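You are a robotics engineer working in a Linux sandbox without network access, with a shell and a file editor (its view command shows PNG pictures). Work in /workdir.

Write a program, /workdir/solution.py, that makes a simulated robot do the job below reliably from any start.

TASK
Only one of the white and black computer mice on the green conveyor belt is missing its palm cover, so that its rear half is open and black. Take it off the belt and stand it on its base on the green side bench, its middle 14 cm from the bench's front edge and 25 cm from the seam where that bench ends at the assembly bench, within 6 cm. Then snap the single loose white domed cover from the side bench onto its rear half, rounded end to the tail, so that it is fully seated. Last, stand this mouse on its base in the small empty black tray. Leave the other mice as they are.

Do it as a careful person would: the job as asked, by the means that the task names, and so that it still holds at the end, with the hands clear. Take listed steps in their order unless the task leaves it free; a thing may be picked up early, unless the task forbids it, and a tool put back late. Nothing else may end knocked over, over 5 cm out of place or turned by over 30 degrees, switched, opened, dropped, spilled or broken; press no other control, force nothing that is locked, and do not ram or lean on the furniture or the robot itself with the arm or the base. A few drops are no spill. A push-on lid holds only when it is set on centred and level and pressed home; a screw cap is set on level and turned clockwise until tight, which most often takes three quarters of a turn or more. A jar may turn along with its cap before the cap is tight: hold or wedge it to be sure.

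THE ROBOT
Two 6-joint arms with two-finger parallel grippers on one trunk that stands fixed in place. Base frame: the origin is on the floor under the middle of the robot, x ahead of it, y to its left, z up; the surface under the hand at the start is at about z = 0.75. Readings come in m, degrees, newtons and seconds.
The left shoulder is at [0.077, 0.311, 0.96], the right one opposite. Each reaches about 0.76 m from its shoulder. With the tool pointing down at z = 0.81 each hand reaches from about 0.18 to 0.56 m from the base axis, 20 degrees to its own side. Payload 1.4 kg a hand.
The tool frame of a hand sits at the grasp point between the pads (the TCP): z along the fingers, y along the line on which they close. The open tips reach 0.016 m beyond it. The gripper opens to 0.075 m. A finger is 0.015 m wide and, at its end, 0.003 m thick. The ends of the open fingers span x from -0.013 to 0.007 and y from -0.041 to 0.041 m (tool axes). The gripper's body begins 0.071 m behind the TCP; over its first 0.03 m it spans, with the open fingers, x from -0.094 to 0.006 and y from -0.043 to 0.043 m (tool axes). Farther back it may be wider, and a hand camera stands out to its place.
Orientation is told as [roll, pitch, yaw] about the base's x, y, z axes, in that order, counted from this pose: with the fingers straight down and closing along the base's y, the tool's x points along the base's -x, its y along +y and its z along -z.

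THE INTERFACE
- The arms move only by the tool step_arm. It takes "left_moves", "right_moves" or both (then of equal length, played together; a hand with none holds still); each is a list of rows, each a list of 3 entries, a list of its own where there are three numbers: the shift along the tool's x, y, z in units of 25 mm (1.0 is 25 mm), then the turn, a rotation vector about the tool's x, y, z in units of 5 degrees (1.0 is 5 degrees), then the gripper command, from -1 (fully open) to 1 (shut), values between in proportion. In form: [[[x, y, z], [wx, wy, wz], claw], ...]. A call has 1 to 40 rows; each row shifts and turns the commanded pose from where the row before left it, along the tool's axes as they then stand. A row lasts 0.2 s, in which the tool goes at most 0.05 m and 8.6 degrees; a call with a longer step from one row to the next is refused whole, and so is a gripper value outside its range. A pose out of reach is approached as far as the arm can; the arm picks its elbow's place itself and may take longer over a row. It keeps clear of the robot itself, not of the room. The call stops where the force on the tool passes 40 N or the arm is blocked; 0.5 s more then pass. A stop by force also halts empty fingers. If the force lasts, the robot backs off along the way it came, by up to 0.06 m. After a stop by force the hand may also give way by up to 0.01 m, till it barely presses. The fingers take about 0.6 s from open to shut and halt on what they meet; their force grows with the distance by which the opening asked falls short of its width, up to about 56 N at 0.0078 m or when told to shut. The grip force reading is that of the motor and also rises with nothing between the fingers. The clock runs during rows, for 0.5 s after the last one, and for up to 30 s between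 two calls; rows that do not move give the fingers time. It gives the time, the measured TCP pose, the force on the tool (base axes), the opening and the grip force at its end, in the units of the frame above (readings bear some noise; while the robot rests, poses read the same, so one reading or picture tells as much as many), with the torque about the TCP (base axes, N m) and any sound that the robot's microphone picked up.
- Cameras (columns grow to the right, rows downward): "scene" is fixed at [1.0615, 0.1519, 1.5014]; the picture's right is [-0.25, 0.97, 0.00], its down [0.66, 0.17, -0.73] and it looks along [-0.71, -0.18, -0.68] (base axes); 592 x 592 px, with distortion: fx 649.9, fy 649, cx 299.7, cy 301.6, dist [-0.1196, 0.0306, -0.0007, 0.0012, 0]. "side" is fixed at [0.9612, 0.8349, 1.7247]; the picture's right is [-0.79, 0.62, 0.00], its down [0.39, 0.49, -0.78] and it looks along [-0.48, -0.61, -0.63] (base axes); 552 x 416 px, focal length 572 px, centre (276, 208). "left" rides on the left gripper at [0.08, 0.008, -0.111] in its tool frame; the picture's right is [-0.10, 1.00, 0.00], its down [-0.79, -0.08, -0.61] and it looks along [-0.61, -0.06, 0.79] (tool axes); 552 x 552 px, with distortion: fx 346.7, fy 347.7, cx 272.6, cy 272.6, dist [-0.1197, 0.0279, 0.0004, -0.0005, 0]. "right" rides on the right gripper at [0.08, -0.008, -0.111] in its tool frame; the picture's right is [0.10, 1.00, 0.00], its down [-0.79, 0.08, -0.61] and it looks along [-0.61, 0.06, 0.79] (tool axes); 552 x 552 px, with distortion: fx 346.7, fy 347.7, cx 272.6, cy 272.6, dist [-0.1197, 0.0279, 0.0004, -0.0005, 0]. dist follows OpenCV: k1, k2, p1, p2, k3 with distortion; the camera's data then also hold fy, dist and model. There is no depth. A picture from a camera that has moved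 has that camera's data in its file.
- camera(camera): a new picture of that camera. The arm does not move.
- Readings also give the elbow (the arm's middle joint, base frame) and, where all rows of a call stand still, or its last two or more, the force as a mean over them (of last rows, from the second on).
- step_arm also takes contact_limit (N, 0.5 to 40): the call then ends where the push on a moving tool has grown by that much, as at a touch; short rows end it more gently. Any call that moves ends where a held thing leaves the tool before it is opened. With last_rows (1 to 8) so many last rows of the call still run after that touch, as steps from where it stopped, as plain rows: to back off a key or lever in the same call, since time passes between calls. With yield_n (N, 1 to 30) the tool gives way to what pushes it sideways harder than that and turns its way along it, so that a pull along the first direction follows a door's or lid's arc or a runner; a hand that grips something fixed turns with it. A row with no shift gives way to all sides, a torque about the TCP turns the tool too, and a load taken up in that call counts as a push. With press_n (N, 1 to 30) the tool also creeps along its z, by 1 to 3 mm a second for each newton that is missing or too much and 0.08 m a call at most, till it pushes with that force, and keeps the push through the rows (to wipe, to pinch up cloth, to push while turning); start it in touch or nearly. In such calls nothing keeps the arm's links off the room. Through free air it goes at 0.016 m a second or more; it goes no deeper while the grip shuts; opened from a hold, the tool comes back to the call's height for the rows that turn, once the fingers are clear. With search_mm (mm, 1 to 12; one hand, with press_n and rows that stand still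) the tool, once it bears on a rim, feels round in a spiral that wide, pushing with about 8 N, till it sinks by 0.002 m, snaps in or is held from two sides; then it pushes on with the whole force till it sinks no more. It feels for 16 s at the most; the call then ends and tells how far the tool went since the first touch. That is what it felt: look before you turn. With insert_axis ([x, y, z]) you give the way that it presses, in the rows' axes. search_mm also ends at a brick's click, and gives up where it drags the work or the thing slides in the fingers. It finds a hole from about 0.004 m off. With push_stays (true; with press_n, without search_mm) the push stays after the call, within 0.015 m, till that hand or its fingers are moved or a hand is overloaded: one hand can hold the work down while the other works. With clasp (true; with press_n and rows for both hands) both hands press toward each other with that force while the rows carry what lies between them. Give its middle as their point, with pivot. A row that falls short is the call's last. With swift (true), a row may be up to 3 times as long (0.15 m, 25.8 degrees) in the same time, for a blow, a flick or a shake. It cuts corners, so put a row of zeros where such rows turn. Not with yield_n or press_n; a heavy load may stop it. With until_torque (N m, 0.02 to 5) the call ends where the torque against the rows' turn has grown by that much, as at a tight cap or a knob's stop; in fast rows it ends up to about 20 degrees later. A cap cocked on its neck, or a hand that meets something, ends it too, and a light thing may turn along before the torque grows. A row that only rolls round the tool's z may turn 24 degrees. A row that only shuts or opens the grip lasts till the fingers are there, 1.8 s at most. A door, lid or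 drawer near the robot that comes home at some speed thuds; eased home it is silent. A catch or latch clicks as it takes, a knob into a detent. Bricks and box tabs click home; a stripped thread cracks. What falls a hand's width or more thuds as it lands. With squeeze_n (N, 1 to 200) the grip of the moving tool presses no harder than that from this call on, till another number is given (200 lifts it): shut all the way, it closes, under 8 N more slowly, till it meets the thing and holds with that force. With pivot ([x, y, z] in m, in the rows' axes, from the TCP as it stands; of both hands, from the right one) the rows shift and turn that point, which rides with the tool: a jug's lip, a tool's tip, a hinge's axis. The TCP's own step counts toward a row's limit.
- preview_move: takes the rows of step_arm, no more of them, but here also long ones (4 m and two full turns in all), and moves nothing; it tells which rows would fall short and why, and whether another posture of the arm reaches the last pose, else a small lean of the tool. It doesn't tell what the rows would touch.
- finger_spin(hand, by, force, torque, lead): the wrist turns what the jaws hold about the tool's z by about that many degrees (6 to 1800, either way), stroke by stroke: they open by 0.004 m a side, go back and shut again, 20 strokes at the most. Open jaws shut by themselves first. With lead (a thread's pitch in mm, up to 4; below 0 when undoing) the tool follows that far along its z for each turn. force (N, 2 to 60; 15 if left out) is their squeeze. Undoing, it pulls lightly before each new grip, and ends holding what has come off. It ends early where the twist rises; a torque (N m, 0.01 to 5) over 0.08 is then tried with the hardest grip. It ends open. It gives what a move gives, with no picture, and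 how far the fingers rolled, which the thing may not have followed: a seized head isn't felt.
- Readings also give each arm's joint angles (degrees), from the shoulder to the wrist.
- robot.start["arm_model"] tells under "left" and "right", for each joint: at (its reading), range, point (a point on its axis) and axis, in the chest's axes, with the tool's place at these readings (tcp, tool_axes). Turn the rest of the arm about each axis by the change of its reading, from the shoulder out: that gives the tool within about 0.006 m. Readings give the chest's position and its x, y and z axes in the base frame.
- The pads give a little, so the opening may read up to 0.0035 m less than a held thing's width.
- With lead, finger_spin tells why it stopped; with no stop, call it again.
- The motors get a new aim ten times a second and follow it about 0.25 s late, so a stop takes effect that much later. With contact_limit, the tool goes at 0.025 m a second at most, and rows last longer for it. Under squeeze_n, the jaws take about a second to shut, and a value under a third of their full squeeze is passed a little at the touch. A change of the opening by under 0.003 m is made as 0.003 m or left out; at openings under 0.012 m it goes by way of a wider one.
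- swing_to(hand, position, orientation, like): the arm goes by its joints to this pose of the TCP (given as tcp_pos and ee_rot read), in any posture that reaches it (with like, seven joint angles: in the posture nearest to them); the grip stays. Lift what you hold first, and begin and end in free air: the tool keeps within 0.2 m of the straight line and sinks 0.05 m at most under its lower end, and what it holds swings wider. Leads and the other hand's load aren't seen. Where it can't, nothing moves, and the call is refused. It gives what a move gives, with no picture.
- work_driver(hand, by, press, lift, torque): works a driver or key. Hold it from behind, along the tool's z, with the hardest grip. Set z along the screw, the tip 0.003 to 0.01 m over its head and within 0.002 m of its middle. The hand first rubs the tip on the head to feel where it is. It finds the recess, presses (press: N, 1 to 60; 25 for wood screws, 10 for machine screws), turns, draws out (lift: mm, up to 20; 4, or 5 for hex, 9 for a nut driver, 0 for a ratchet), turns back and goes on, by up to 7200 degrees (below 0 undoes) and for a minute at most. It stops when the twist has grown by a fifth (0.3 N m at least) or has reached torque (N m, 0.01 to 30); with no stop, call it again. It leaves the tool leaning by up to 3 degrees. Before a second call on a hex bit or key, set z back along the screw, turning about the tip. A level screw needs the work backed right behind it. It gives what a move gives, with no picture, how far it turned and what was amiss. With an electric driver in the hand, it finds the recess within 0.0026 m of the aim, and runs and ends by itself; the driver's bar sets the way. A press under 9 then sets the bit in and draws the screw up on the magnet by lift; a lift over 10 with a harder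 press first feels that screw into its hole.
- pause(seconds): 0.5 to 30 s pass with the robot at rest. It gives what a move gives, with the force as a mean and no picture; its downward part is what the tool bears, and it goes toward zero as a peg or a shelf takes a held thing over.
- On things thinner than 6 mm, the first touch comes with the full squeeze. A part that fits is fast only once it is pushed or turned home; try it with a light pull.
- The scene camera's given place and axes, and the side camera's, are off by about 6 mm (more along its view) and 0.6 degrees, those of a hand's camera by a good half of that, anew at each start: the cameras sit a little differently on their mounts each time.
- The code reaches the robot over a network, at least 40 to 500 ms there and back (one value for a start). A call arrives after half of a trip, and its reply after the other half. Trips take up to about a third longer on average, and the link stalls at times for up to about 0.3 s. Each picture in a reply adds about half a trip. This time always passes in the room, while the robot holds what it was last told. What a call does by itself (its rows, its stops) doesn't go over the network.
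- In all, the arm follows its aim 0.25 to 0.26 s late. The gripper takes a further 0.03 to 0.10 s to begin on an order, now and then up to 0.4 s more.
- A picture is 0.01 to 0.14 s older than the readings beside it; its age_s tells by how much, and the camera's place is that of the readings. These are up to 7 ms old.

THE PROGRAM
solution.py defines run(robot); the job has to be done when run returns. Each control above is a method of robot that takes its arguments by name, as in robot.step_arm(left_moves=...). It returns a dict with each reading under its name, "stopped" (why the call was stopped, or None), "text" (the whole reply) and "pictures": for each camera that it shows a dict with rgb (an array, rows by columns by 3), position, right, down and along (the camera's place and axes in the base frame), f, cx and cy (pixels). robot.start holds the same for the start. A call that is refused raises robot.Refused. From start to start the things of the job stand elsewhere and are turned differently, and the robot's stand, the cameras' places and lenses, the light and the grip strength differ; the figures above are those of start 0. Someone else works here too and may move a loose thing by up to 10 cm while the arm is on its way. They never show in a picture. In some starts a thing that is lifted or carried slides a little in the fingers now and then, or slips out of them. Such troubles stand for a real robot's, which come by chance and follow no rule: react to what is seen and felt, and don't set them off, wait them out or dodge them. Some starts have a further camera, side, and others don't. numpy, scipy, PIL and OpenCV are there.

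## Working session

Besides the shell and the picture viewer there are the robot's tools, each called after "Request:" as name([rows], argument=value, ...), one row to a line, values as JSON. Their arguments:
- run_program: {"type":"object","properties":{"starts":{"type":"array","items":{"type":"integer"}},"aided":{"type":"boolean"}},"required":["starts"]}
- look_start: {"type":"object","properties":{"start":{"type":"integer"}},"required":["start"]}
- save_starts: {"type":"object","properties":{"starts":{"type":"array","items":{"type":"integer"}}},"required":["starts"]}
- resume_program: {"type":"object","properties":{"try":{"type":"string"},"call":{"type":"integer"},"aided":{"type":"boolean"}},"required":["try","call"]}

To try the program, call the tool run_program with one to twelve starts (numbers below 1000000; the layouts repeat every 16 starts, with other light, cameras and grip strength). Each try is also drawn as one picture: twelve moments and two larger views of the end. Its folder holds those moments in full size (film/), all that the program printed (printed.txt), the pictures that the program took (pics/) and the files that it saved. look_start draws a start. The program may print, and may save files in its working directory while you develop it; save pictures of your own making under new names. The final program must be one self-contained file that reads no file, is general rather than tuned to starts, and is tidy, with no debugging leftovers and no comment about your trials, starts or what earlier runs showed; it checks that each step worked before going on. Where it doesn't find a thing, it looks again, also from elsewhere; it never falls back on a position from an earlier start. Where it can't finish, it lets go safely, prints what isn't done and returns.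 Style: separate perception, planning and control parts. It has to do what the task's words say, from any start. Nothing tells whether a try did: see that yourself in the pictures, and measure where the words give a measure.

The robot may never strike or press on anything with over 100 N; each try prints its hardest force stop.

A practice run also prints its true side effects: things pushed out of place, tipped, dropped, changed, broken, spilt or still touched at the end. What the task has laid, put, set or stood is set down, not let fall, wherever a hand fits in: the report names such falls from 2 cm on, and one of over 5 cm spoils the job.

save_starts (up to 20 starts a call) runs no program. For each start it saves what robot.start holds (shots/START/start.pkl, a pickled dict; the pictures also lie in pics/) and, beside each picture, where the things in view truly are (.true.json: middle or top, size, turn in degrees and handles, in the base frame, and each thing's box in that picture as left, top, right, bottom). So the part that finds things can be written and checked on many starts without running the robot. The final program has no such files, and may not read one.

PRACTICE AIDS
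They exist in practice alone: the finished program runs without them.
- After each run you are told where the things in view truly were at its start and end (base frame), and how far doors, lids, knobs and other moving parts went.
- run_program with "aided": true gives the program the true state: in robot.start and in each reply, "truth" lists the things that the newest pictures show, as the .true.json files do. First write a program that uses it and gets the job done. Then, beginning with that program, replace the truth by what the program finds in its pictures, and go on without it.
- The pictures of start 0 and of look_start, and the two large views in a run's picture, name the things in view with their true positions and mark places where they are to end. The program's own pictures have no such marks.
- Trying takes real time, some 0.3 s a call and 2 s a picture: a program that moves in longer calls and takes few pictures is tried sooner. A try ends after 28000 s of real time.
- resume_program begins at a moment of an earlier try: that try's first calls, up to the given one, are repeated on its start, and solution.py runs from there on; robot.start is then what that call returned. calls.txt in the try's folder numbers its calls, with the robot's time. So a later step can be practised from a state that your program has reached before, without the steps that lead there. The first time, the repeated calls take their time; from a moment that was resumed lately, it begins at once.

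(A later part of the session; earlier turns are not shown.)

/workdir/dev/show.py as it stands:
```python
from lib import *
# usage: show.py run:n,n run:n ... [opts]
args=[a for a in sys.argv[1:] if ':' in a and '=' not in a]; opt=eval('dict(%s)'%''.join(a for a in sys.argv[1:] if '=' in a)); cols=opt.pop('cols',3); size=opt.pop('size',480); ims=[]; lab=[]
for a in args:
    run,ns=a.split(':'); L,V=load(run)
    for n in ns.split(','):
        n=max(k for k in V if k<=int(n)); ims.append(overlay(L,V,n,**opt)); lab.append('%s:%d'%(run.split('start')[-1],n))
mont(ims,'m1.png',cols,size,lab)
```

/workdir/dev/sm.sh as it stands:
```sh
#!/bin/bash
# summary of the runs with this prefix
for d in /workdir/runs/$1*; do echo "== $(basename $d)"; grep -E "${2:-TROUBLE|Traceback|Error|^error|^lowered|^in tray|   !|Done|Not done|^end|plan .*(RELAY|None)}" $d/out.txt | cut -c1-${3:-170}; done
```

Request:
run_program(starts=[2,4,6,8,10,11,12,13])

```text
start 2: the program ran to its end; ended at 377 s after 186 calls; force stops 0; side effects: none; picture: runs/027_start2/film.png
truly, at the start (base frame, m): loose-covered mouse middle [0.607, 0.21, 0.772], turned 120.0 degrees; side bench top [0.34, 0.13, 0.75], turned -90.0 degrees; black tray top [0.272, -0.299, 0.754], turned 167.0 degrees; white palm cover middle [0.34, -0.02, 0.762], turned -90.0 degrees; bag of light guides middle [0.355, 0.55, 0.798], turned -90.0 degrees; black parts tray middle [0.272, -0.299, 0.76], turned 167.0 degrees; frosted light guide middle [0.515, -0.165, 0.757], turned -81.0 degrees; frosted light guide middle [0.53, -0.188, 0.759], turned 0.0 degrees; frosted light guide middle [0.543, -0.175, 0.752], turned -157.0 degrees; frosted light guide middle [0.545, -0.189, 0.758], turned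 -134.0 degrees; frosted light guide middle [0.548, -0.201, 0.76], turned -110.0 degrees; left mouse button middle [0.558, 0.026, 0.78], turned to -0.0 degrees (shut 0.0, open 1.0); frosted light guide middle [0.555, -0.214, 0.77], turned -180.0 degrees; yellow thumb button middle [0.568, 0.01, 0.775], slid to -0.0 (shut 0.0, open 0.001); scroll wheel middle [0.555, 0.046, 0.777], turned to -0.0 degrees (shut 0.0, open 360.0); frosted light guide middle [0.556, -0.218, 0.761], turned -111.0 degrees
truly, at the end (base frame, m): loose-covered mouse middle [0.273, -0.299, 0.773], turned 167.0 degrees; side bench top [0.34, 0.13, 0.75], turned -90.0 degrees; black tray top [0.272, -0.299, 0.754], turned 167.0 degrees; bag of light guides middle [0.355, 0.55, 0.798], turned -90.0 degrees; white palm cover middle [0.264, -0.337, 0.778], turned 167.0 degrees; frosted light guide middle [0.271, -0.309, 0.782], turned 167.0 degrees; yellow speed button middle [0.276, -0.29, 0.788], slid to -0.0 (shut 0.0, open 0.001); right mouse button middle [0.297, -0.277, 0.781], turned to -0.0 degrees (shut 0.0, open 1.0); black parts tray middle [0.272, -0.299, 0.76], turned 167.0 degrees; yellow thumb button middle [0.246, -0.28, 0.776], slid to -0.0 (shut 0.0, open 0.001); left mouse button middle [0.262, -0.269, 0.781], turned to -0.0 degrees (shut 0.0, open 1.0); scroll wheel middle [0.281, -0.265, 0.778], turned to -0.0 degrees (shut 0.0, open 360.0); right mouse button middle [0.574, 0.368, 0.78], turned to -0.0 degrees (shut 0.0, open 1.0); scroll wheel middle [0.566, 0.35, 0.777], turned to -0.0 degrees (shut 0.0, open 360.0); left mouse button middle [0.574, 0.332, 0.78], turned to -0.0 degrees (shut 0.0, open 1.0); yellow speed button middle [0.591, 0.35, 0.787], slid to -0.0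 (shut 0.0, open 0.001)
truly, parts that move: left mouse button turns from 0 (shut) to 1 (open) degrees: -0 at the start, -0 to -0 on the way, -0 at the end; yellow thumb button slides from 0 (shut) to 1 (open) mm: -0 at the start, -0 to -0 on the way, -0 at the end; scroll wheel turns from 0 (shut) to 360 (open) degrees: -0 at the start, -0 to -0 on the way, -0 at the end; right mouse button turns from 0 (shut) to 1 (open) degrees: -0 at the start, -0 to -0 on the way, -0 at the end; scroll wheel turns from 0 (shut) to 360 (open) degrees: -0 at the start, -0 to -0 on the way, -0 at the end; left mouse button turns from 0 (shut) to 1 (open) degrees: -0 at the start, -0 to -0 on the way, -0 at the end; yellow speed button slides from 0 (shut) to 1 (open) mm: -0 at the start, -0 to -0 on the way, -0 at the end; left mouse button turns from 0 (shut) to 1 (open) degrees: -0 at the start, -0 to -0 on the way, -0 at the end
Looking again, because injected drop
Done.
end 186 t=377

start 4: the program ran to its end; ended at 656 s after 317 calls; force stops 0; side effects: none; picture: runs/027_start4/film.png
truly, at the start (base frame, m): loose-covered mouse middle [0.577, 0.2, 0.772], turned -74.0 degrees; side bench top [0.34, 0.13, 0.75], turned -90.0 degrees; black tray top [0.292, -0.299, 0.754], turned 143.0 degrees; bag of light guides middle [0.355, 0.55, 0.798], turned -90.0 degrees; white palm cover middle [0.34, -0.02, 0.762], turned -90.0 degrees; black parts tray middle [0.292, -0.299, 0.76], turned 143.0 degrees; frosted light guide middle [0.515, -0.165, 0.757], turned -81.0 degrees; left mouse button middle [0.554, 0.689, 0.78], turned to -0.0 degrees (shut 0.0, open 1.0); frosted light guide middle [0.53, -0.188, 0.759], turned 0.0 degrees; right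 mouse button middle [0.574, 0.368, 0.78], turned to -0.0 degrees (shut 0.0, open 1.0); frosted light guide middle [0.545, -0.189, 0.758], turned -134.0 degrees; frosted light guide middle [0.543, -0.175, 0.752], turned -157.0 degrees; frosted light guide middle [0.548, -0.201, 0.76], turned -110.0 degrees; frosted light guide middle [0.555, -0.214, 0.77], turned -180.0 degrees; scroll wheel middle [0.566, 0.35, 0.777], turned to -0.0 degrees (shut 0.0, open 360.0); right mouse button middle [0.562, 0.724, 0.78], turned to -0.0 degrees (shut 0.0, open 1.0)
truly, at the end (base frame, m): loose-covered mouse middle [0.295, -0.3, 0.773], turned -45.0 degrees; side bench top [0.34, 0.13, 0.75], turned -90.0 degrees; black tray top [0.292, -0.299, 0.754], turned 143.0 degrees; bag of light guides middle [0.355, 0.55, 0.798], turned -90.0 degrees; left mouse button middle [0.29, -0.331, 0.781], turned to -0.0 degrees (shut 0.0, open 1.0); yellow thumb button middle [0.309, -0.33, 0.776], slid to -0.0 (shut 0.0, open 0.001); scroll wheel middle [0.271, -0.324, 0.778], turned to 0.0 degrees (shut 0.0, open 360.0); yellow speed button middle [0.289, -0.306, 0.788], slid to -0.0 (shut 0.0, open 0.001); right mouse button middle [0.264, -0.306, 0.781], turned to -0.0 degrees (shut 0.0, open 1.0); frosted light guide middle [0.303, -0.292, 0.782], turned -45.0 degrees; black parts tray middle [0.292, -0.299, 0.76], turned 143.0 degrees; white palm cover middle [0.322, -0.272, 0.778], turned -44.0 degrees; right mouse button middle [0.574, 0.368, 0.78], turned to -0.0 degrees (shut 0.0, open 1.0); scroll wheel middle [0.566, 0.35, 0.777], turned to -0.0 degrees (shut 0.0, open 360.0); left mouse button middle [0.574, 0.332, 0.78], turned to -0.0 degrees (shut 0.0, open 1.0); yellow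 speed button middle [0.591, 0.35, 0.787], slid to -0.0 (shut 0.0, open 0.001)
truly, parts that move: left mouse button turns from 0 (shut) to 1 (open) degrees: -0 at the start, -0 to -0 on the way, -0 at the end; right mouse button turns from 0 (shut) to 1 (open) degrees: -0 at the start, -0 to -0 on the way, -0 at the end; scroll wheel turns from 0 (shut) to 360 (open) degrees: -0 at the start, -0 to -0 on the way, 0 at the end; right mouse button turns from 0 (shut) to 1 (open) degrees: -0 at the start, -0 to -0 on the way, -0 at the end; right mouse button turns from 0 (shut) to 1 (open) degrees: -0 at the start, -0 to -0 on the way, -0 at the end; left mouse button turns from 0 (shut) to 1 (open) degrees: -0 at the start, -0 to -0 on the way, -0 at the end; yellow speed button slides from 0 (shut) to 1 (open) mm: -0 at the start, -0 to -0 on the way, -0 at the end; left mouse button turns from 0 (shut) to 1 (open) degrees: -0 at the start, -0 to -0 on the way, -0 at the end
Looking again, because injected drop
Looking again, because the cover is not where it was
Done.
end 317 t=655

start 6: the program ran to its end; ended at 344 s after 192 calls; force stops 0; side effects: none; picture: runs/027_start6/film.png
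truly, at the start (base frame, m): loose-covered mouse middle [0.694, 0.196, 0.772], turned 77.0 degrees; side bench top [0.39, 0.13, 0.75], turned -90.0 degrees; black tray top [0.414, -0.223, 0.754], turned 88.0 degrees; bag of light guides middle [0.405, 0.55, 0.798], turned -90.0 degrees; white palm cover middle [0.39, -0.02, 0.762], turned -90.0 degrees; black parts tray middle [0.414, -0.223, 0.76], turned 88.0 degrees; frosted light guide middle [0.565, -0.165, 0.757], turned -81.0 degrees; frosted light guide middle [0.58, -0.188, 0.759], turned 0.0 degrees; frosted light guide middle [0.593, -0.175, 0.752], turned -157.0 degrees; frosted light guide middle [0.595, -0.189, 0.758], turned -134.0 degrees; frosted light guide middle [0.598, -0.201, 0.76], turned -110.0 degrees; frosted light guide middle [0.605, -0.214, 0.77], turned -180.0 degrees; frosted light guide middle [0.606, -0.218, 0.761], turned -111.0 degrees; left mouse button middle [0.608, 0.026, 0.78], turned to -0.0 degrees (shut 0.0, open 1.0); scroll wheel middle [0.605, 0.046, 0.777], turned to -0.0 degrees (shut 0.0, open 360.0); frosted light guide middle [0.62, -0.202, 0.767], turned 52.0 degrees
truly, at the end (base frame, m): loose-covered mouse middle [0.413, -0.223, 0.773], turned 96.0 degrees; side bench top [0.39, 0.13, 0.75], turned -90.0 degrees; black tray top [0.414, -0.223, 0.754], turned 88.0 degrees; bag of light guides middle [0.405, 0.55, 0.798], turned -90.0 degrees; white palm cover middle [0.375, -0.227, 0.778], turned 96.0 degrees; frosted light guide middle [0.403, -0.224, 0.782], turned 96.0 degrees; yellow speed button middle [0.423, -0.222, 0.788], slid to -0.0 (shut 0.0, open 0.001); right mouse button middle [0.442, -0.238, 0.781], turned to -0.0 degrees (shut 0.0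, open 1.0); black parts tray middle [0.414, -0.223, 0.76], turned 88.0 degrees; scroll wheel middle [0.448, -0.219, 0.778], turned to -0.0 degrees (shut 0.0, open 360.0); left mouse button middle [0.438, -0.202, 0.781], turned to -0.0 degrees (shut 0.0, open 1.0); yellow thumb button middle [0.423, -0.191, 0.776], slid to -0.0 (shut 0.0, open 0.001); right mouse button middle [0.624, 0.368, 0.78], turned to -0.0 degrees (shut 0.0, open 1.0); scroll wheel middle [0.616, 0.35, 0.777], turned to -0.0 degrees (shut 0.0, open 360.0); left mouse button middle [0.624, 0.332, 0.78], turned to -0.0 degrees (shut 0.0, open 1.0); yellow speed button middle [0.641, 0.35, 0.787], slid to -0.0 (shut 0.0, open 0.001)
truly, parts that move: left mouse button turns from 0 (shut) to 1 (open) degrees: -0 at the start, -0 to -0 on the way, -0 at the end; scroll wheel turns from 0 (shut) to 360 (open) degrees: -0 at the start, -0 to -0 on the way, -0 at the end; right mouse button turns from 0 (shut) to 1 (open) degrees: -0 at the start, -0 to -0 on the way, -0 at the end; yellow speed button slides from 0 (shut) to 1 (open) mm: -0 at the start, -0 to -0 on the way, -0 at the end; yellow thumb button slides from 0 (shut) to 1 (open) mm: -0 at the start, -0 to -0 on the way, -0 at the end; left mouse button turns from 0 (shut) to 1 (open) degrees: -0 at the start, -0 to -0 on the way, -0 at the end; scroll wheel turns from 0 (shut) to 360 (open) degrees: -0 at the start, -0 to -0 on the way, -0 at the end; left mouse button turns from 0 (shut) to 1 (open) degrees: -0 at the start, -0 to -0 on the way, -0 at the end
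Looking again, because injected drop
Done.
end 192 t=343

start 8: the program ran to its end; ended at 339 s after 184 calls; force stops 0; side effects: none; picture: runs/027_start8/film.png
truly, at the start (base frame, m): loose-covered mouse middle [0.695, 0.179, 0.772], turned -116.0 degrees; side bench top [0.34, 0.08, 0.75], turned -90.0 degrees; black tray top [0.366, -0.364, 0.754], turned -168.0 degrees; white palm cover middle [0.34, -0.07, 0.762], turned -90.0 degrees; bag of light guides middle [0.355, 0.5, 0.798], turned -90.0 degrees; frosted light guide middle [0.515, -0.215, 0.757], turned -81.0 degrees; frosted light guide middle [0.53, -0.238, 0.759], turned 0.0 degrees; frosted light guide middle [0.543, -0.225, 0.752], turned -157.0 degrees; frosted light guide middle [0.545, -0.239, 0.758], turned -134.0 degrees; black parts tray middle [0.366, -0.364, 0.76], turned -168.0 degrees; frosted light guide middle [0.548, -0.251, 0.76], turned -110.0 degrees; frosted light guide middle [0.555, -0.264, 0.77], turned -180.0 degrees; frosted light guide middle [0.556, -0.268, 0.761], turned -111.0 degrees; frosted light guide middle [0.57, -0.252, 0.767], turned 52.0 degrees; frosted light guide middle [0.562, -0.274, 0.754], turned -131.0 degrees; left mouse button middle [0.558, -0.024, 0.78], turned to -0.0 degrees (shut 0.0, open 1.0)
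truly, at the end (base frame, m): loose-covered mouse middle [0.368, -0.367, 0.773], turned 177.0 degrees; side bench top [0.34, 0.08, 0.75], turned -90.0 degrees; black tray top [0.366, -0.364, 0.754], turned -168.0 degrees; bag of light guides middle [0.355, 0.5, 0.798], turned -90.0 degrees; white palm cover middle [0.367, -0.405, 0.778], turned 177.0 degrees; frosted light guide middle [0.368, -0.377, 0.782], turned 177.0 degrees; yellow speed button middle [0.369, -0.357, 0.788], slid to -0.0 (shut 0.0, open 0.001); yellow thumb button middle [0.338, -0.353, 0.776], slid to -0.0 (shut 0.0, open 0.001); left mouse button middle [0.352, -0.339, 0.781], turned to -0.0 degrees (shut 0.0, open 1.0); scroll wheel middle [0.37, -0.332, 0.778], turned to 0.0 degrees (shut 0.0, open 360.0); right mouse button middle [0.388, -0.341, 0.781], turned to -0.0 degrees (shut 0.0, open 1.0); black parts tray middle [0.366, -0.364, 0.76], turned -168.0 degrees; left mouse button middle [0.554, 0.639, 0.78], turned to -0.0 degrees (shut 0.0, open 1.0); right mouse button middle [0.562, 0.674, 0.78], turned to -0.0 degrees (shut 0.0, open 1.0); right mouse button middle [0.574, 0.318, 0.78], turned to -0.0 degrees (shut 0.0, open 1.0); frosted light guide middle [0.53, -0.238, 0.759], turned 0.0 degrees
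truly, parts that move: left mouse button turns from 0 (shut) to 1 (open) degrees: -0 at the start, -0 to -0 on the way, -0 at the end; right mouse button turns from 0 (shut) to 1 (open) degrees: -0 at the start, -0 to -0 on the way, -0 at the end; right mouse button turns from 0 (shut) to 1 (open) degrees: -0 at the start, -0 to -0 on the way, -0 at the end; scroll wheel turns from 0 (shut) to 360 (open) degrees: -0 at the start, -0 to -0 on the way, 0 at the end; yellow thumb button slides from 0 (shut) to 1 (open) mm: -0 at the start, -0 to -0 on the way, -0 at the end; yellow speed button slides from 0 (shut) to 1 (open) mm: -0 at the start, -0 to -0 on the way, -0 at the end; left mouse button turns from 0 (shut) to 1 (open) degrees: -0 at the start, -0 to -0 on the way, -0 at the end; scroll wheel turns from 0 (shut) to 360 (open) degrees: -0 at the start, -0 to -0 on the way, -0 at the end
Looking again, because injected drop
Done.
end 184 t=339

start 10: the program ran to its end; ended at 264 s after 148 calls; force stops 0; side effects: none; picture: runs/027_start10/film.png
truly, at the start (base frame, m): loose-covered mouse middle [0.697, 0.188, 0.772], turned -93.0 degrees; side bench top [0.39, 0.18, 0.75], turned -90.0 degrees; black tray top [0.421, -0.154, 0.754], turned 13.0 degrees; white palm cover middle [0.39, 0.03, 0.762], turned -90.0 degrees; black parts tray middle [0.421, -0.154, 0.76], turned 13.0 degrees; bag of light guides middle [0.405, 0.6, 0.798], turned -90.0 degrees; frosted light guide middle [0.565, -0.115, 0.757], turned -81.0 degrees; frosted light guide middle [0.58, -0.138, 0.759], turned 0.0 degrees; frosted light guide middle [0.593, -0.125, 0.752], turned -157.0 degrees; frosted light guide middle [0.595, -0.139, 0.758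], turned -134.0 degrees; frosted light guide middle [0.598, -0.151, 0.76], turned -110.0 degrees; frosted light guide middle [0.605, -0.164, 0.77], turned -180.0 degrees; frosted light guide middle [0.606, -0.168, 0.761], turned -111.0 degrees; frosted light guide middle [0.62, -0.152, 0.767], turned 52.0 degrees; left mouse button middle [0.608, 0.076, 0.78], turned to -0.0 degrees (shut 0.0, open 1.0); frosted light guide middle [0.612, -0.174, 0.754], turned -131.0 degrees
truly, at the end (base frame, m): loose-covered mouse middle [0.42, -0.156, 0.773], turned -167.0 degrees; side bench top [0.39, 0.18, 0.75], turned -90.0 degrees; black tray top [0.421, -0.154, 0.754], turned 13.0 degrees; bag of light guides middle [0.405, 0.6, 0.798], turned -90.0 degrees; white palm cover middle [0.428, -0.193, 0.778], turned -167.0 degrees; frosted light guide middle [0.422, -0.166, 0.782], turned -167.0 degrees; yellow thumb button middle [0.387, -0.15, 0.776], slid to -0.0 (shut 0.0, open 0.001); yellow speed button middle [0.418, -0.146, 0.788], slid to -0.0 (shut 0.0, open 0.001); scroll wheel middle [0.616, 0.4, 0.777], turned to -0.0 degrees (shut 0.0, open 360.0); left mouse button middle [0.396, -0.134, 0.781], turned to -0.0 degrees (shut 0.0, open 1.0); right mouse button middle [0.624, 0.418, 0.78], turned to -0.0 degrees (shut 0.0, open 1.0); black parts tray middle [0.421, -0.154, 0.76], turned 13.0 degrees; left mouse button middle [0.624, 0.382, 0.78], turned to -0.0 degrees (shut 0.0, open 1.0); yellow speed button middle [0.641, 0.4, 0.787], slid to -0.0 (shut 0.0, open 0.001); scroll wheel middle [0.413, -0.122, 0.778], turned to 0.0 degrees (shut 0.0, open 360.0); right mouse button middle [0.432, -0.126, 0.781], turned to -0.0 degrees (shut 0.0, open 1.0)
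truly, parts that move: left mouse button turns from 0 (shut) to 1 (open) degrees: -0 at the start, -0 to 0.1 on the way, -0 at the end; scroll wheel turns from 0 (shut) to 360 (open) degrees: -0 at the start, -0 to -0 on the way, 0 at the end; right mouse button turns from 0 (shut) to 1 (open) degrees: -0 at the start, -0 to -0 on the way, -0 at the end; yellow speed button slides from 0 (shut) to 1 (open) mm: -0 at the start, -0 to -0 on the way, -0 at the end; yellow thumb button slides from 0 (shut) to 1 (open) mm: -0 at the start, -0 to -0 on the way, -0 at the end; scroll wheel turns from 0 (shut) to 360 (open) degrees: -0 at the start, -0 to -0 on the way, -0 at the end; right mouse button turns from 0 (shut) to 1 (open) degrees: -0 at the start, -0 to -0 on the way, -0 at the end; left mouse button turns from 0 (shut) to 1 (open) degrees: -0 at the start, -0 to -0 on the way, -0 at the end
Looking again, because injected drop
Done.
end 148 t=263

start 11: the program ran to its end; ended at 297 s after 154 calls; force stops 0; side effects: none; picture: runs/027_start11/film.png
truly, at the start (base frame, m): loose-covered mouse middle [0.582, 0.157, 0.772], turned -99.0 degrees; side bench top [0.34, 0.13, 0.75], turned -90.0 degrees; black tray top [0.316, -0.187, 0.754], turned 36.0 degrees; bag of light guides middle [0.355, 0.551, 0.798], turned -90.0 degrees; white palm cover middle [0.34, -0.02, 0.762], turned -90.0 degrees; black parts tray middle [0.316, -0.187, 0.76], turned 36.0 degrees; right mouse button middle [0.574, 0.368, 0.78], turned to -0.0 degrees (shut 0.0, open 1.0); scroll wheel middle [0.566, 0.35, 0.777], turned to -0.0 degrees (shut 0.0, open 360.0); yellow speed button middle [0.591, 0.35, 0.787], slid to -0.0 (shut 0.0, open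 0.001); frosted light guide middle [0.515, -0.165, 0.757], turned -81.0 degrees; left mouse button middle [0.574, 0.332, 0.78], turned to -0.0 degrees (shut 0.0, open 1.0); limp polythene of a slit bag middle [0.362, 0.86, 0.754], its own corners [[0.298, 0.916, 0.751], [0.311, 0.793, 0.759], [0.428, 0.814, 0.753], [0.414, 0.917, 0.75]], 93% lying open; finished mouse middle [0.6, 0.35, 0.772], turned -90.0 degrees; frosted light guide middle [0.53, -0.188, 0.759], turned 0.0 degrees; frosted light guide middle [0.611, 0.35, 0.781], turned -90.0 degrees; left mouse button middle [0.558, 0.026, 0.78], turned to -0.0 degrees (shut 0.0, open 1.0)
truly, at the end (base frame, m): loose-covered mouse middle [0.318, -0.189, 0.773], turned -137.0 degrees; side bench top [0.34, 0.13, 0.75], turned -90.0 degrees; black tray top [0.316, -0.187, 0.754], turned 36.0 degrees; bag of light guides middle [0.355, 0.551, 0.798], turned -90.0 degrees; white palm cover middle [0.344, -0.217, 0.778], turned -138.0 degrees; yellow thumb button middle [0.287, -0.201, 0.776], slid to -0.0 (shut 0.0, open 0.001); frosted light guide middle [0.325, -0.197, 0.782], turned -137.0 degrees; yellow speed button middle [0.311, -0.182, 0.788], slid to -0.0 (shut 0.0, open 0.001); left mouse button middle [0.286, -0.182, 0.781], turned to -0.0 degrees (shut 0.0, open 1.0); black parts tray middle [0.316, -0.187, 0.76], turned 36.0 degrees; scroll wheel middle [0.294, -0.164, 0.778], turned to 0.0 degrees (shut 0.0, open 360.0); right mouse button middle [0.313, -0.157, 0.781], turned to -0.0 degrees (shut 0.0, open 1.0); right mouse button middle [0.574, 0.368, 0.78], turned to -0.0 degrees (shut 0.0, open 1.0); scroll wheel middle [0.566, 0.35, 0.777], turned to -0.0 degrees (shut 0.0, open 360.0);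 left mouse button middle [0.574, 0.332, 0.78], turned to -0.0 degrees (shut 0.0, open 1.0); yellow speed button middle [0.591, 0.35, 0.787], slid to -0.0 (shut 0.0, open 0.001)
truly, parts that move: right mouse button turns from 0 (shut) to 1 (open) degrees: -0 at the start, -0 to -0 on the way, -0 at the end; scroll wheel turns from 0 (shut) to 360 (open) degrees: -0 at the start, -0 to -0 on the way, 0 at the end; yellow speed button slides from 0 (shut) to 1 (open) mm: -0 at the start, -0 to -0 on the way, -0 at the end; left mouse button turns from 0 (shut) to 1 (open) degrees: -0 at the start, -0 to -0 on the way, -0 at the end; left mouse button turns from 0 (shut) to 1 (open) degrees: -0 at the start, -0 to -0 on the way, -0 at the end; yellow thumb button slides from 0 (shut) to 1 (open) mm: -0 at the start, -0 to -0 on the way, -0 at the end; left mouse button turns from 0 (shut) to 1 (open) degrees: -0 at the start, -0 to -0 on the way, -0 at the end; scroll wheel turns from 0 (shut) to 360 (open) degrees: -0 at the start, -0 to -0 on the way, -0 at the end
Looking again, because injected drop
Done.
end 154 t=296

start 12: the program ran to its end; ended at 417 s after 181 calls; force stops 0; side effects: none; picture: runs/027_start12/film.png
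truly, at the start (base frame, m): loose-covered mouse middle [0.614, 0.251, 0.772], turned -90.0 degrees; side bench top [0.29, 0.18, 0.75], turned -90.0 degrees; black tray top [0.321, -0.15, 0.754], turned 156.0 degrees; black parts tray middle [0.321, -0.15, 0.76], turned 156.0 degrees; white palm cover middle [0.29, 0.03, 0.762], turned -90.0 degrees; frosted light guide middle [0.465, -0.115, 0.757], turned -81.0 degrees; frosted light guide middle [0.48, -0.138, 0.759], turned 0.0 degrees; frosted light guide middle [0.493, -0.125, 0.752], turned -157.0 degrees; frosted light guide middle [0.495, -0.139, 0.758], turned -134.0 degrees; frosted light guide middle [0.498, -0.151, 0.76], turned -110.0 degrees; frosted light guide middle [0.505, -0.164, 0.77], turned -180.0 degrees; frosted light guide middle [0.506, -0.168, 0.761], turned -111.0 degrees; frosted light guide middle [0.52, -0.152, 0.767], turned 52.0 degrees; frosted light guide middle [0.512, -0.174, 0.754], turned -131.0 degrees; frosted light guide middle [0.52, -0.175, 0.762], turned -8.0 degrees; left mouse button middle [0.524, 0.382, 0.78], turned to -0.0 degrees (shut 0.0, open 1.0)
truly, at the end (base frame, m): loose-covered mouse middle [0.32, -0.155, 0.773], turned -24.0 degrees; side bench top [0.29, 0.18, 0.75], turned -90.0 degrees; black tray top [0.321, -0.15, 0.754], turned 156.0 degrees; bag of light guides middle [0.305, 0.6, 0.798], turned -90.0 degrees; scroll wheel middle [0.516, 0.4, 0.777], turned to -0.0 degrees (shut 0.0, open 360.0); right mouse button middle [0.524, 0.418, 0.78], turned to -0.0 degrees (shut 0.0, open 1.0); left mouse button middle [0.524, 0.382, 0.78], turned to -0.0 degrees (shut 0.0, open 1.0); yellow speed button middle [0.541, 0.4, 0.787], slid to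 -0.0 (shut 0.0, open 0.001); yellow thumb button middle [0.538, 0.369, 0.775], slid to -0.0 (shut 0.0, open 0.001); scroll wheel middle [0.306, -0.186, 0.778], turned to -0.0 degrees (shut 0.0, open 360.0); left mouse button middle [0.326, -0.186, 0.781], turned to -0.0 degrees (shut 0.0, open 1.0); finished mouse middle [0.551, 0.4, 0.772], turned -90.0 degrees; frosted light guide middle [0.561, 0.4, 0.781], turned -90.0 degrees; right mouse button middle [0.293, -0.172, 0.781], turned to -0.0 degrees (shut 0.0, open 1.0); yellow thumb button middle [0.343, -0.179, 0.776], slid to -0.0 (shut 0.0, open 0.001); yellow speed button middle [0.316, -0.164, 0.788], slid to -0.0 (shut 0.0, open 0.001)
truly, parts that move: left mouse button turns from 0 (shut) to 1 (open) degrees: -0 at the start, -0 to -0 on the way, -0 at the end; scroll wheel turns from 0 (shut) to 360 (open) degrees: -0 at the start, -0 to -0 on the way, -0 at the end; right mouse button turns from 0 (shut) to 1 (open) degrees: -0 at the start, -0 to -0 on the way, -0 at the end; left mouse button turns from 0 (shut) to 1 (open) degrees: -0 at the start, -0 to -0 on the way, -0 at the end; yellow speed button slides from 0 (shut) to 1 (open) mm: -0 at the start, -0 to -0 on the way, -0 at the end; yellow thumb button slides from 0 (shut) to 1 (open) mm: -0 at the start, -0 to -0 on the way, -0 at the end; left mouse button turns from 0 (shut) to 1 (open) degrees: -0 at the start, -0 to -0 on the way, -0 at the end; right mouse button turns from 0 (shut) to 1 (open) degrees: -0 at the start, -0 to -0 on the way, -0 at the end
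Looking again, because the left arm was stopped
Looking again, because injected drop
Done.
end 181 t=416

start 13: the program ran to its end; ended at 391 s after 213 calls; force stops 0; side effects: none; picture: runs/027_start13/film.png
truly, at the start (base frame, m): loose-covered mouse middle [0.686, 0.186, 0.772], turned -125.0 degrees; side bench top [0.34, 0.08, 0.75], turned -90.0 degrees; black tray top [0.356, -0.279, 0.754], turned 98.0 degrees; black parts tray middle [0.356, -0.279, 0.76], turned 98.0 degrees; white palm cover middle [0.34, -0.07, 0.762], turned -90.0 degrees; bag of light guides middle [0.355, 0.5, 0.798], turned -90.0 degrees; frosted light guide middle [0.515, -0.215, 0.757], turned -81.0 degrees; frosted light guide middle [0.53, -0.238, 0.759], turned 0.0 degrees; frosted light guide middle [0.543, -0.225, 0.752], turned -157.0 degrees; frosted light guide middle [0.545, -0.239, 0.758], turned -134.0 degrees; frosted light guide middle [0.548, -0.251, 0.76], turned -110.0 degrees; frosted light guide middle [0.555, -0.264, 0.77], turned -180.0 degrees; frosted light guide middle [0.556, -0.268, 0.761], turned -111.0 degrees; frosted light guide middle [0.57, -0.252, 0.767], turned 52.0 degrees; frosted light guide middle [0.562, -0.274, 0.754], turned -131.0 degrees; frosted light guide middle [0.57, -0.275, 0.762], turned -8.0 degrees
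truly, at the end (base frame, m): loose-covered mouse middle [0.358, -0.278, 0.773], turned 97.0 degrees; side bench top [0.34, 0.08, 0.75], turned -90.0 degrees; black tray top [0.356, -0.279, 0.754], turned 98.0 degrees; bag of light guides middle [0.355, 0.5, 0.798], turned -90.0 degrees; white palm cover middle [0.319, -0.282, 0.778], turned 96.0 degrees; frosted light guide middle [0.347, -0.279, 0.782], turned 97.0 degrees; yellow speed button middle [0.367, -0.277, 0.788], slid to -0.0 (shut 0.0, open 0.001); right mouse button middle [0.386, -0.293, 0.781], turned to -0.0 degrees (shut 0.0, open 1.0); black parts tray middle [0.356, -0.279, 0.76], turned 98.0 degrees; scroll wheel middle [0.392, -0.274, 0.778], turned to 0.0 degrees (shut 0.0, open 360.0); left mouse button middle [0.382, -0.257, 0.781], turned to -0.0 degrees (shut 0.0, open 1.0); yellow thumb button middle [0.367, -0.246, 0.776], slid to -0.0 (shut 0.0, open 0.001); left mouse button middle [0.554, 0.639, 0.78], turned to -0.0 degrees (shut 0.0, open 1.0); yellow thumb button middle [0.564, 0.623, 0.775], slid to -0.0 (shut 0.0, open 0.001); right mouse button middle [0.574, 0.318, 0.78], turned to -0.0 degrees (shut 0.0, open 1.0); scroll wheel middle [0.566, 0.3, 0.777], turned to -0.0 degrees (shut 0.0, open 360.0)
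truly, parts that move: left mouse button turns from 0 (shut) to 1 (open) degrees: -0 at the start, -0 to -0 on the way, -0 at the end; yellow thumb button slides from 0 (shut) to 1 (open) mm: -0 at the start, -0 to -0 on the way, -0 at the end; right mouse button turns from 0 (shut) to 1 (open) degrees: -0 at the start, -0 to -0 on the way, -0 at the end; scroll wheel turns from 0 (shut) to 360 (open) degrees: -0 at the start, -0 to -0 on the way, 0 at the end; right mouse button turns from 0 (shut) to 1 (open) degrees: -0 at the start, -0 to -0 on the way, -0 at the end; left mouse button turns from 0 (shut) to 1 (open) degrees: -0 at the start, -0 to -0 on the way, -0 at the end; yellow speed button slides from 0 (shut) to 1 (open) mm: -0 at the start, -0 to -0 on the way, -0 at the end; scroll wheel turns from 0 (shut) to 360 (open) degrees: -0 at the start, -0 to -0 on the way, -0 at the end
Looking again, because injected drop
Done.
end 213 t=391
```

```bash
cd /workdir/dev; ./sm.sh 027 'TROUBLE|FAULT d|cover by|^error|   !|^#.*(examine|lay_cover)|^in tray' 150; grep -v '^    ?' ../runs/027_start12/out.txt | head -40 | cut -c1-200
```

```text
== 027_start10
# 64 t=120 lay_cover
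FAULT dropped in lay [ 0.1 -3.5 23.6 -0.1  0.1  0.2]
   TROUBLE 69 injected drop ['lay_cover', 'move']
   TROUBLE 69 injected drop ['bring_cover', 'g', 'lay_cover', 'move']
# 75 t=136 examine
cover by 78 [ 0.1 -0.   0.2 -0.8  0.5 -0.1]
error 81 [ 0.3 -0.1  1.3  0.4  0.2 -0.1] True
   ! 88 step_arm ['heard: snap']
error 94 [ 0.2  0.1 -0.4 -0.2 -0.2 -0.1] True
in tray [ -1.1  -0.2   1.1  -0.2  -0.3 179.8] True
== 027_start11
# 68 t=133 lay_cover
FAULT dropped in lay [-0.6 -0.7 12.2  0.1 -0.2 -0.2]
   TROUBLE 75 injected drop ['lay_cover', 'move']
   TROUBLE 75 injected drop ['bring_cover', 'g', 'lay_cover', 'move']
# 81 t=152 examine
cover by 84 [-0.1  1.9 -1.9 -0.4 -1.7 -1.2]
error 87 [ 0.3 -0.2  0.8  0.2  0.  -0.8] True
   ! 94 step_arm ['heard: snap']
error 100 [ 0.1  0.2 -0.3  0.   0.5 -0.5] True
in tray [   1.1    1.5    4.     0.4   -0.6 -172.9] True
== 027_start12
   ! 17 step_arm ['stopped in row 5 (left hand): the held thing left the tool; the commanded pose is now the measured one']
   TROUBLE 17 the left arm was stopped ['stand_on_bench', 'fetch', 'pick', 'move', 'move']
# 91 t=221 lay_cover
FAULT dropped in lay [-0.1 -5.9 37.6 -0.1 -0.  -0.2]
   TROUBLE 95 injected drop ['lay_cover', 'move']
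   TROUBLE 95 injected drop ['bring_cover', 'g', 'lay_cover', 'move']
# 101 t=241 examine
cover by 104 [-0.2  0.9 -0.6 -0.6 -0.4 -0.8]
error 107 [-0.4  0.2  0.5  0.1 -0.3 -0.3] True
   ! 116 step_arm ['heard: snap']
error 124 [ 0.   0.7 -1.   0.  -0.3 -0.4] True
in tray [ 1.2 -0.4  2.5 -2.7 -0.8  0.5] True
== 027_start13
   ! 38 step_arm ['heard: click, click']
FAULT dropped cover (366 44 803 h-75 l4)
   TROUBLE 69 injected drop ['bring_cover', 'fetch', 'move']
# 75 t=157 examine
cover by 78 [-10.4  17.7  -6.8  -1.9  -6.6  14.3]
error 81 [-10.4  16.9  -5.9  -1.8  -7.8  14. ] False
# 81 t=197 examine
cover by 84 [-10.8  17.8  -5.9  -1.1  -6.7  14.5]
# 97 t=219 lay_cover
error 115 [-2.4 -2.   0.6 -2.2 -1.2  0.9] False
# 115 t=241 examine
cover by 118 [-2.6 -1.3 -0.4 -2.6 -0.8  1.5]
# 131 t=262 lay_cover
error 150 [ 0.  -0.3  1.   0.3 -0.2 -0.1] True
   ! 157 step_arm ['heard: snap']
error 163 [ 0.1  0.2 -0.5 -0.1 -0.2 -0.2] True
in tray [ -1.    5.2   1.1   0.4  -1.2 179. ] True
== 027_start2
FAULT dropped cover (312 74 802 h-104 l1)
   TROUBLE 63 injected drop ['bring_cover', 'fetch', 'move']
# 69 t=155 examine
cover by 72 [-35.5  26.1 -11.3   6.8  -2.5  47.6]
error 75 [-35.6  25.3 -10.2   7.5  -3.1  47.5] False
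# 75 t=188 examine
cover by 79 [-35.6  24.3  -9.3   6.1   0.   48.5]
# 93 t=216 lay_cover
error 117 [ 0.6 -0.2  0.7 -0.   0.1  0.5] True
   ! 124 step_arm ['heard: snap']
error 132 [ 0.1 -0.  -0.9 -0.6 -0.3  0.7] True
in tray [  0.3   2.3   4.   -1.1   1.1 179.3] True
== 027_start4
FAULT dropped cover (369 106 801 h-43 l1)
   TROUBLE 70 injected drop ['bring_cover', 'fetch', 'move']
# 76 t=171 examine
cover by 79 [  4.4  14.9  -4.9  -2.1  -7.2 -18.2]
error 82 [  4.7  14.3  -4.6  -2.2  -7.  -18.3] False
# 82 t=206 examine
cover by 85 [  4.8  15.1  -5.4  -2.3  -7.7 -18.3]
   TROUBLE 100 the cover is not where it was ['seat_cover', 'pick', 'sight']
# 106 t=248 examine
cover by 109 None
# 216 t=466 lay_cover
error 242 [ 0.1 -0.5  1.   0.   0.3  0.3] True
   ! 250 step_arm ['heard: snap']
error 256 [ 0.1  0.1 -0.2 -0.2  0.1  0.3] True
in tray [ 3.9 -2.2  3.7  0.4  0.2 -7.8] True
== 027_start6
FAULT dropped cover (369 70 800 h-106 l2)
   TROUBLE 67 injected drop ['bring_cover', 'fetch', 'move']
# 73 t=152 examine
cover by 76 [-24.8  26.4  -8.5   2.3  -3.7  37.7]
error 79 [-24.8  25.2  -7.5   2.4  -4.   37.1] False
# 79 t=183 examine
cover by 83 [-25.   28.  -10.    2.7  -4.2  37.7]
# 98 t=210 lay_cover
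error 116 [ 0.3 -0.2  0.7 -0.2  0.2  0.3] True
   ! 125 step_arm ['heard: snap']
error 133 [ 0.1  0.  -0.9 -0.6  0.1  0.4] True
in tray [  -1.5   -0.9    4.3    0.6    1.7 -172.8] True
== 027_start8
FAULT dropped cover (352 16 801 h-56 l2)
   TROUBLE 69 injected drop ['bring_cover', 'fetch', 'move']
# 75 t=148 examine
cover by 78 [11.6 47.  -3.6  1.6  5.  13.8]
error 81 [10.6 47.2 -3.4  1.9  4.3 13.7] False
# 81 t=179 examine
cover by 85 [11.3 46.8 -3.3  1.5  5.2 14. ]
# 99 t=204 lay_cover
error 118 [-0.1  0.   1.   0.3 -0.   0. ] True
   ! 126 step_arm ['heard: snap']
error 132 [ 0.1  0.2 -0.5 -0.  -0.1 -0. ] True
in tray [  2.8  -2.    1.2  -1.   -3.7 165.1] True
FAULT /workdir/runs/027_start12 ('lay', 38)
# 0 t=0 survey
# 3 t=10 stand_on_bench
  plan 3 open mouse (610 235 750 h0 l0) left y27 h89 t28 -> (295 193 750 h67 l0) z22  room 32
  plan 6 open mouse (620 249 760 h0 l4) left y25 h89 t24 -> (295 193 750 h67 l0) z22  room 22
      . 10 open mouse ['0.94/187', '0.94/187'] [-0.7 -2.8 -1.1  0.  -0.1  1.1]
      . 12 open mouse ['0.93/336', '0.93/335'] [ 0.9 -2.2 -1.1 -0.6  0.3  0.1]
      . 14 open mouse ['0.95/414', '0.95/414'] [ 2.6 -0.9 -0.4  0.  -0.1 -0.2]
      . 16 open mouse ['0.94/398', '0.94/398'] [-1.9 -0.2  0.  -0.2  0.1  1. ]
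   ! 17 step_arm ['stopped in row 5 (left hand): the held thing left the tool; the commanded pose is now the measured one']
   TROUBLE 17 the left arm was stopped ['stand_on_bench', 'fetch', 'pick', 'move', 'move']
Looking again, because the left arm was stopped
# 17 t=66 recover
lowered 22 expected 22 went 4 F [1.3, 2.6, 4.9]
# 25 t=78 survey
# 28 t=84 stand_on_bench
  plan 28 open mouse (608 236 750 h0 l0) left y27 h89 t28 -> (295 193 750 h67 l0) z22  room 34
  plan 31 open mouse (617 251 760 h0 l3) left y27 h89 t28 -> (295 193 750 h67 l0) z22  room 38
      . 36 open mouse ['0.91/183', '0.91/183'] [ 1.5 -2.7  0.3  0.2 -0.2  1.1]
      . 40 open mouse ['0.94/317', '0.94/317'] [-0.5 -2.  -1.  -0.7  0.1  0.1]
      . 46 open mouse ['0.95/420', '0.95/420'] [ 0.9 -0.7  0.8  0.  -0.1 -0. ]
      . 48 open mouse ['0.95/411', '0.95/403'] [-0.2  0.1 -0.   0.   0.2  0.2]
      . 52 open mouse ['0.95/405', '0.95/405', '0.96/407'] [ 0.1  0.2  0.1  0.   0.  -0. ]
      . 54 open mouse ['0.93/408', '0.92/408', '0.91/404'] [-0.1  0.  -0.   0.1 -0.  -0.1]
lowered 63 expected 25 went 20 F [0.6, -0.2, 2.5, 3.0, 4.4]
      . 67 open mouse ['0.94/179', '0.94/180'] [ 2.9  2.  -0.8 -0.6 -4.8  0.4]
# 67 t=174 bring_cover
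  plan 67 cover (293 10 749 h0 l0) left y24 h89 t8 -> (312 227 767 h67 l7) z50  room 21
  plan 70 cover (293 13 752 h0 l3) left y24 h89 t8 -> (314 217 762 h68 l8) z50  room 18
# 70 t=181 rehearse
      . 76 open mouse ['0.98/244', '0.98/244'] [-7.3  6.  -4.5  1.1  0.9  0.1]
  plan 76 cover (295 26 750 h0 l1) left y24 h89 t8 -> (311 236 762 h68 l5) z50  room 19
      . 80 cover ['1.00/118', '1.00/117'] [11.6 -5.7  0.3  1.5 -0.4 -0.2]
      . 82 cover ['1.00/116', '1.00/116'] [ 1.1  0.6  1.2  0.3 -0.5  0.1]
      . 84 cover ['0.98/134', '0.98/134'] [-0.9 -1.9 -0.5 -0.  -0.3  0. ]
      . 86 cover ['0.99/141', '0.98/141'] [ 0.3 -1.4 -0.1 -0.1  0.1  0. ]
      . 88 cover ['0.97/108', '0.96/109'] [-0.2  0.4 -0.4  0.4  0.1 -0.3]
      . 90 cover ['0.90/109', '0.90/108', '0.89/108'] [ 0.2 -0.2 -0.2 -0.  -0.  -0. ]
# 91 t=221 lay_cover
      . 92 cover ['0.93/110', '0.93/109', '0.93/109'] [-0.2  0.2  0.1 -0.   0.   0.4]
```

```bash
cd /workdir/dev; export OMP_NUM_THREADS=1 OPENBLAS_NUM_THREADS=1; cat calls.py; python calls.py 027_start12 14-25 | cut -c1-220; awk '/^# 82 /,/^# 216/' ../runs/027_start4/out.txt | cut -c1-170; python show.py 027_start4:85,94,98,100,109,112 size=400
```

```text
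from lib import *
L,V=load(sys.argv[1]); a,b=map(int,sys.argv[2].split('-'))
for e in L:
    if e['kind']=='call' and a<=e['n']<=b:
        h='left' if 'left_moves' in e['kw'] or e['kw'].get('camera')=='left' else 'right'; r=e['reply']
        rows=e['kw'].get(h+'_moves',[])
        print(e['n'],e['name'][:4],h[0],len(rows),rows[-1][2] if rows else '',e['kw'].get('squeeze_n',''),(np.array(r.get(h+'_tcp_pos',[0]))/MM).round(1),'gap %.1f'%(r.get(h+'_finger_gap',0)/MM),r.get(h+'_wrist_force'),[l for l in r['text'].split('\n') if 'heard' in l or 'stopped' in l])
    if e['kind']=='track' and a<=e['n']<=b and e['T'] is not None and V[e['n']].get('tool') is not None:
        G=inv(e['T'])@V[e['n']]['tool']; print('      ',e['what'],'tips',(apply(G,[0,0,.016])/MM).round(1),'rot',rotvec(G@inv(pose((0,0,0),tool_rotation(90,0)))).round(1))
14 came l 0   [0.] gap 0.0 None []
       open mouse tips [-1.9 25.2  7.1] rot [23.9  0.2  0.2]
15 step l 6 1.0 45 [633.6 247.1 779.8] gap 65.0 [-2.9, 0.7, 1.0] []
16 came l 0   [0.] gap 0.0 None []
       open mouse tips [ 0.8 26.3  6.5] rot [24.2 -0.3 -0.8]
17 step l 5 1.0  [633.6 248.7 796.6] gap 46.1 [10.9, -1.4, -0.5] ['stopped in row 5 (left hand): the held thing left the tool; the commanded pose is now the measured one']
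18 step l 3 1.0  [630.9 246.8 796.6] gap 46.1 [0.3, -0.1, 0.4] []
19 step l 3 1.0  [632.5 247.5 798.3] gap 46.1 [-4.4, 1.1, -0.6] []
20 step l 2 1.0  [633.5 248.4 795.4] gap 46.1 [11.1, -1.7, 1.3] []
21 step l 2 1.0  [633.2 247.3 794.8] gap 46.1 [2.2, 0.0, 2.6] []
22 step l 2 1.0  [633.5 248.  794.8] gap 46.1 [5.8, -0.4, 4.9] []
23 step l 1 1.0  [633.5 247.8 796. ] gap 46.1 [6.8, -0.2, 0.0] []
24 step l 6 -1.0  [632.6 247.2 793.7] gap 75.0 [1.3, -0.7, 0.7] []
25 step l 5 -1.0  [632.1 248.5 834.5] gap 75.0 [-2.0, -0.3, -2.2] []
# 82 t=206 examine
    ? 85 mouse front 0.045 ['(343 134 749 h-43 l1)'] 0.2s
    ? 85 mouse 0.02 ['(344 132 752 h-44 l6)'] 0.2s
cover by 85 [  4.8  15.1  -5.4  -2.3  -7.7 -18.3]
      . 89 cover ['0.99/114', '0.99/114'] [ 2.4 -0.6  2.8 -0.4  0.4 -0.1]
      . 93 cover ['0.98/124', '0.98/124'] [ 0.7  0.3 -1.2  0.  -0.2 -0.4]
      . 95 cover ['0.83/128', '0.77/131'] [ 0.3  3.1 -3.   0.9  1.8  0.2]
      . 98 cover ['0.82/132', '0.81/132'] [-0.1  0.8  0.3  0.3  0.5 -0.2]
      . 100 cover ['0.49/103', '0.54/112'] None
    ? 100 cover 0.04 [] 0.1s
   TROUBLE 100 the cover is not where it was ['seat_cover', 'pick', 'sight']
Looking again, because the cover is not where it was
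# 100 t=235 recover
# 103 t=241 survey
    ? 106 mouse 0.52 ['(593 28 750 h-15 l0)'] 5.6s
    ? 106 tray 0.52 ['(296 -308 750 h53 l0)'] 2.0s
    ? 106 open mouse 0.52 ['(355 135 749 h-53 l0)'] 4.7s
# 106 t=248 examine
    ? 109 mouse front 0.045 ['(344 140 750 h-51 l1)'] 0.2s
    ? 109 mouse 0.02 [] 0.2s
cover by 109 None
    ? 109 cover 0.52 ['(631 8 750 h-19 l0)'] 3.3s
    ? 111 cover 0.52 ['(626 362 750 h-4 l0)', '(614 33 750 h-21 l0)', '(375 90 749 h-60 l0)'] 2.6s
# 111 t=276 bring_cover
  plan 111 cover (375 90 749 h-60 l0) None
    ? 114 cover 0.045 ['(378 90 751 h-63 l11)'] 0.1s
    ? 114 open mouse 0.045 ['(342 137 751 h-51 l1)'] 0.2s
  plan 114 cover (378 90 751 h-63 l11) None
    ? 118 cover 0.045 ['(380 111 756 h-63 l10)'] 0.1s
    ? 118 open mouse 0.045 ['(346 159 754 h-52 l3)'] 0.2s
  plan 118 cover (380 111 756 h-63 l10) right y24 h89 t8 -> (386 -57 750 h-59 l0) z22 RELAY room 8
      . 130 cover ['0.99/111', '0.99/111'] [ 2.6  2.5  1.8 -1.  -0.1  0.1]
      . 136 cover ['0.99/108', '0.99/108'] [-0.2  0.7 -0.4 -0.2  0.2  0. ]
      . 141 cover ['1.00/111', '1.00/111'] [ 0.8  0.2 -0.7  0.1 -0.2 -0.1]
      . 146 cover ['0.99/129', '0.99/129'] [ 2.  -1.1  0.4  0.   0.   0.2]
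      . 148 cover ['0.97/136', '0.97/136'] [ 1.1 -0.2 -1.2  0.1 -0.1  0. ]
      . 150 cover ['1.00/103', '1.00/104'] [-0.2  0.2  0.1  1.3 -0.6  0.3]
      . 152 cover ['0.86/104', '0.84/108', '0.86/104'] [ 0.1  0.1  0.1  0.1 -0.   0. ]
      . 154 cover ['1.00/104', '0.99/104', '1.00/102'] [-0.3 -0.1 -0.1  0.1  0.  -0.2]
lowered 166 expected 22 went 21 F [1.6, 1.5, 3.1, 2.4, 4.0]
      . 170 cover ['0.88/109', '1.00/110'] [-2.3 -1.1 -0.9  7.6  6.5 -0.3]
# 170 t=384 bring_cover
  plan 170 cover (385 -53 749 h-60 l1) left y24 h89 t0 -> (369 128 766 h-52 l10) z50  room 39
    ? 175 cover 0.045 ['(382 -64 750 h-59 l0)'] 0.1s
  plan 175 cover (382 -64 750 h-59 l0) left y24 h89 t0 -> (369 128 766 h-52 l10) z50  room 40
# 175 t=402 rehearse
    ? 178 open mouse 0.045 ['(344 140 749 h-52 l1)'] 0.2s
      . 181 open mouse ['0.96/248', '0.96/248'] [ 2.3  0.   0.6 -0.1 -0.2  0. ]
  plan 181 cover (382 -64 750 h-59 l0) left y24 h89 t0 -> (366 109 762 h-52 l8) z50  room 40
      . 185 cover ['0.97/111', '0.97/111'] [-0.3  0.2 -0.2 -0.1 -0.8 -0.1]
      . 188 cover ['0.97/128', '0.98/127'] [-2.5 -0.7  0.   0.3 -0.3 -0.3]
      . 191 cover ['0.97/124', '0.97/124'] [ 0.1  0.7  0.5  0.2 -0.1  0.1]
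      . 194 cover ['0.86/128', '0.75/134'] [ 0.8  2.1 -2.8  0.8  1.8  0.3]
      . 200 cover ['0.81/130', '0.79/140'] [ 2.4  1.  -0.7  0.1  0.1 -0.2]
      . 206 cover ['0.82/129', '0.75/139'] [ 1.   0.3 -0.   0.  -0.2 -0.2]
      . 208 cover ['0.80/100', '0.81/101'] [-1.8 -7.   6.6 -1.6 -0.7  1.3]
      . 214 cover ['0.92/101', '0.93/102', '0.64/101'] [ 2.   4.6 -4.3  0.1 -0.6 -1.9]
# 216 t=466 lay_cover
```

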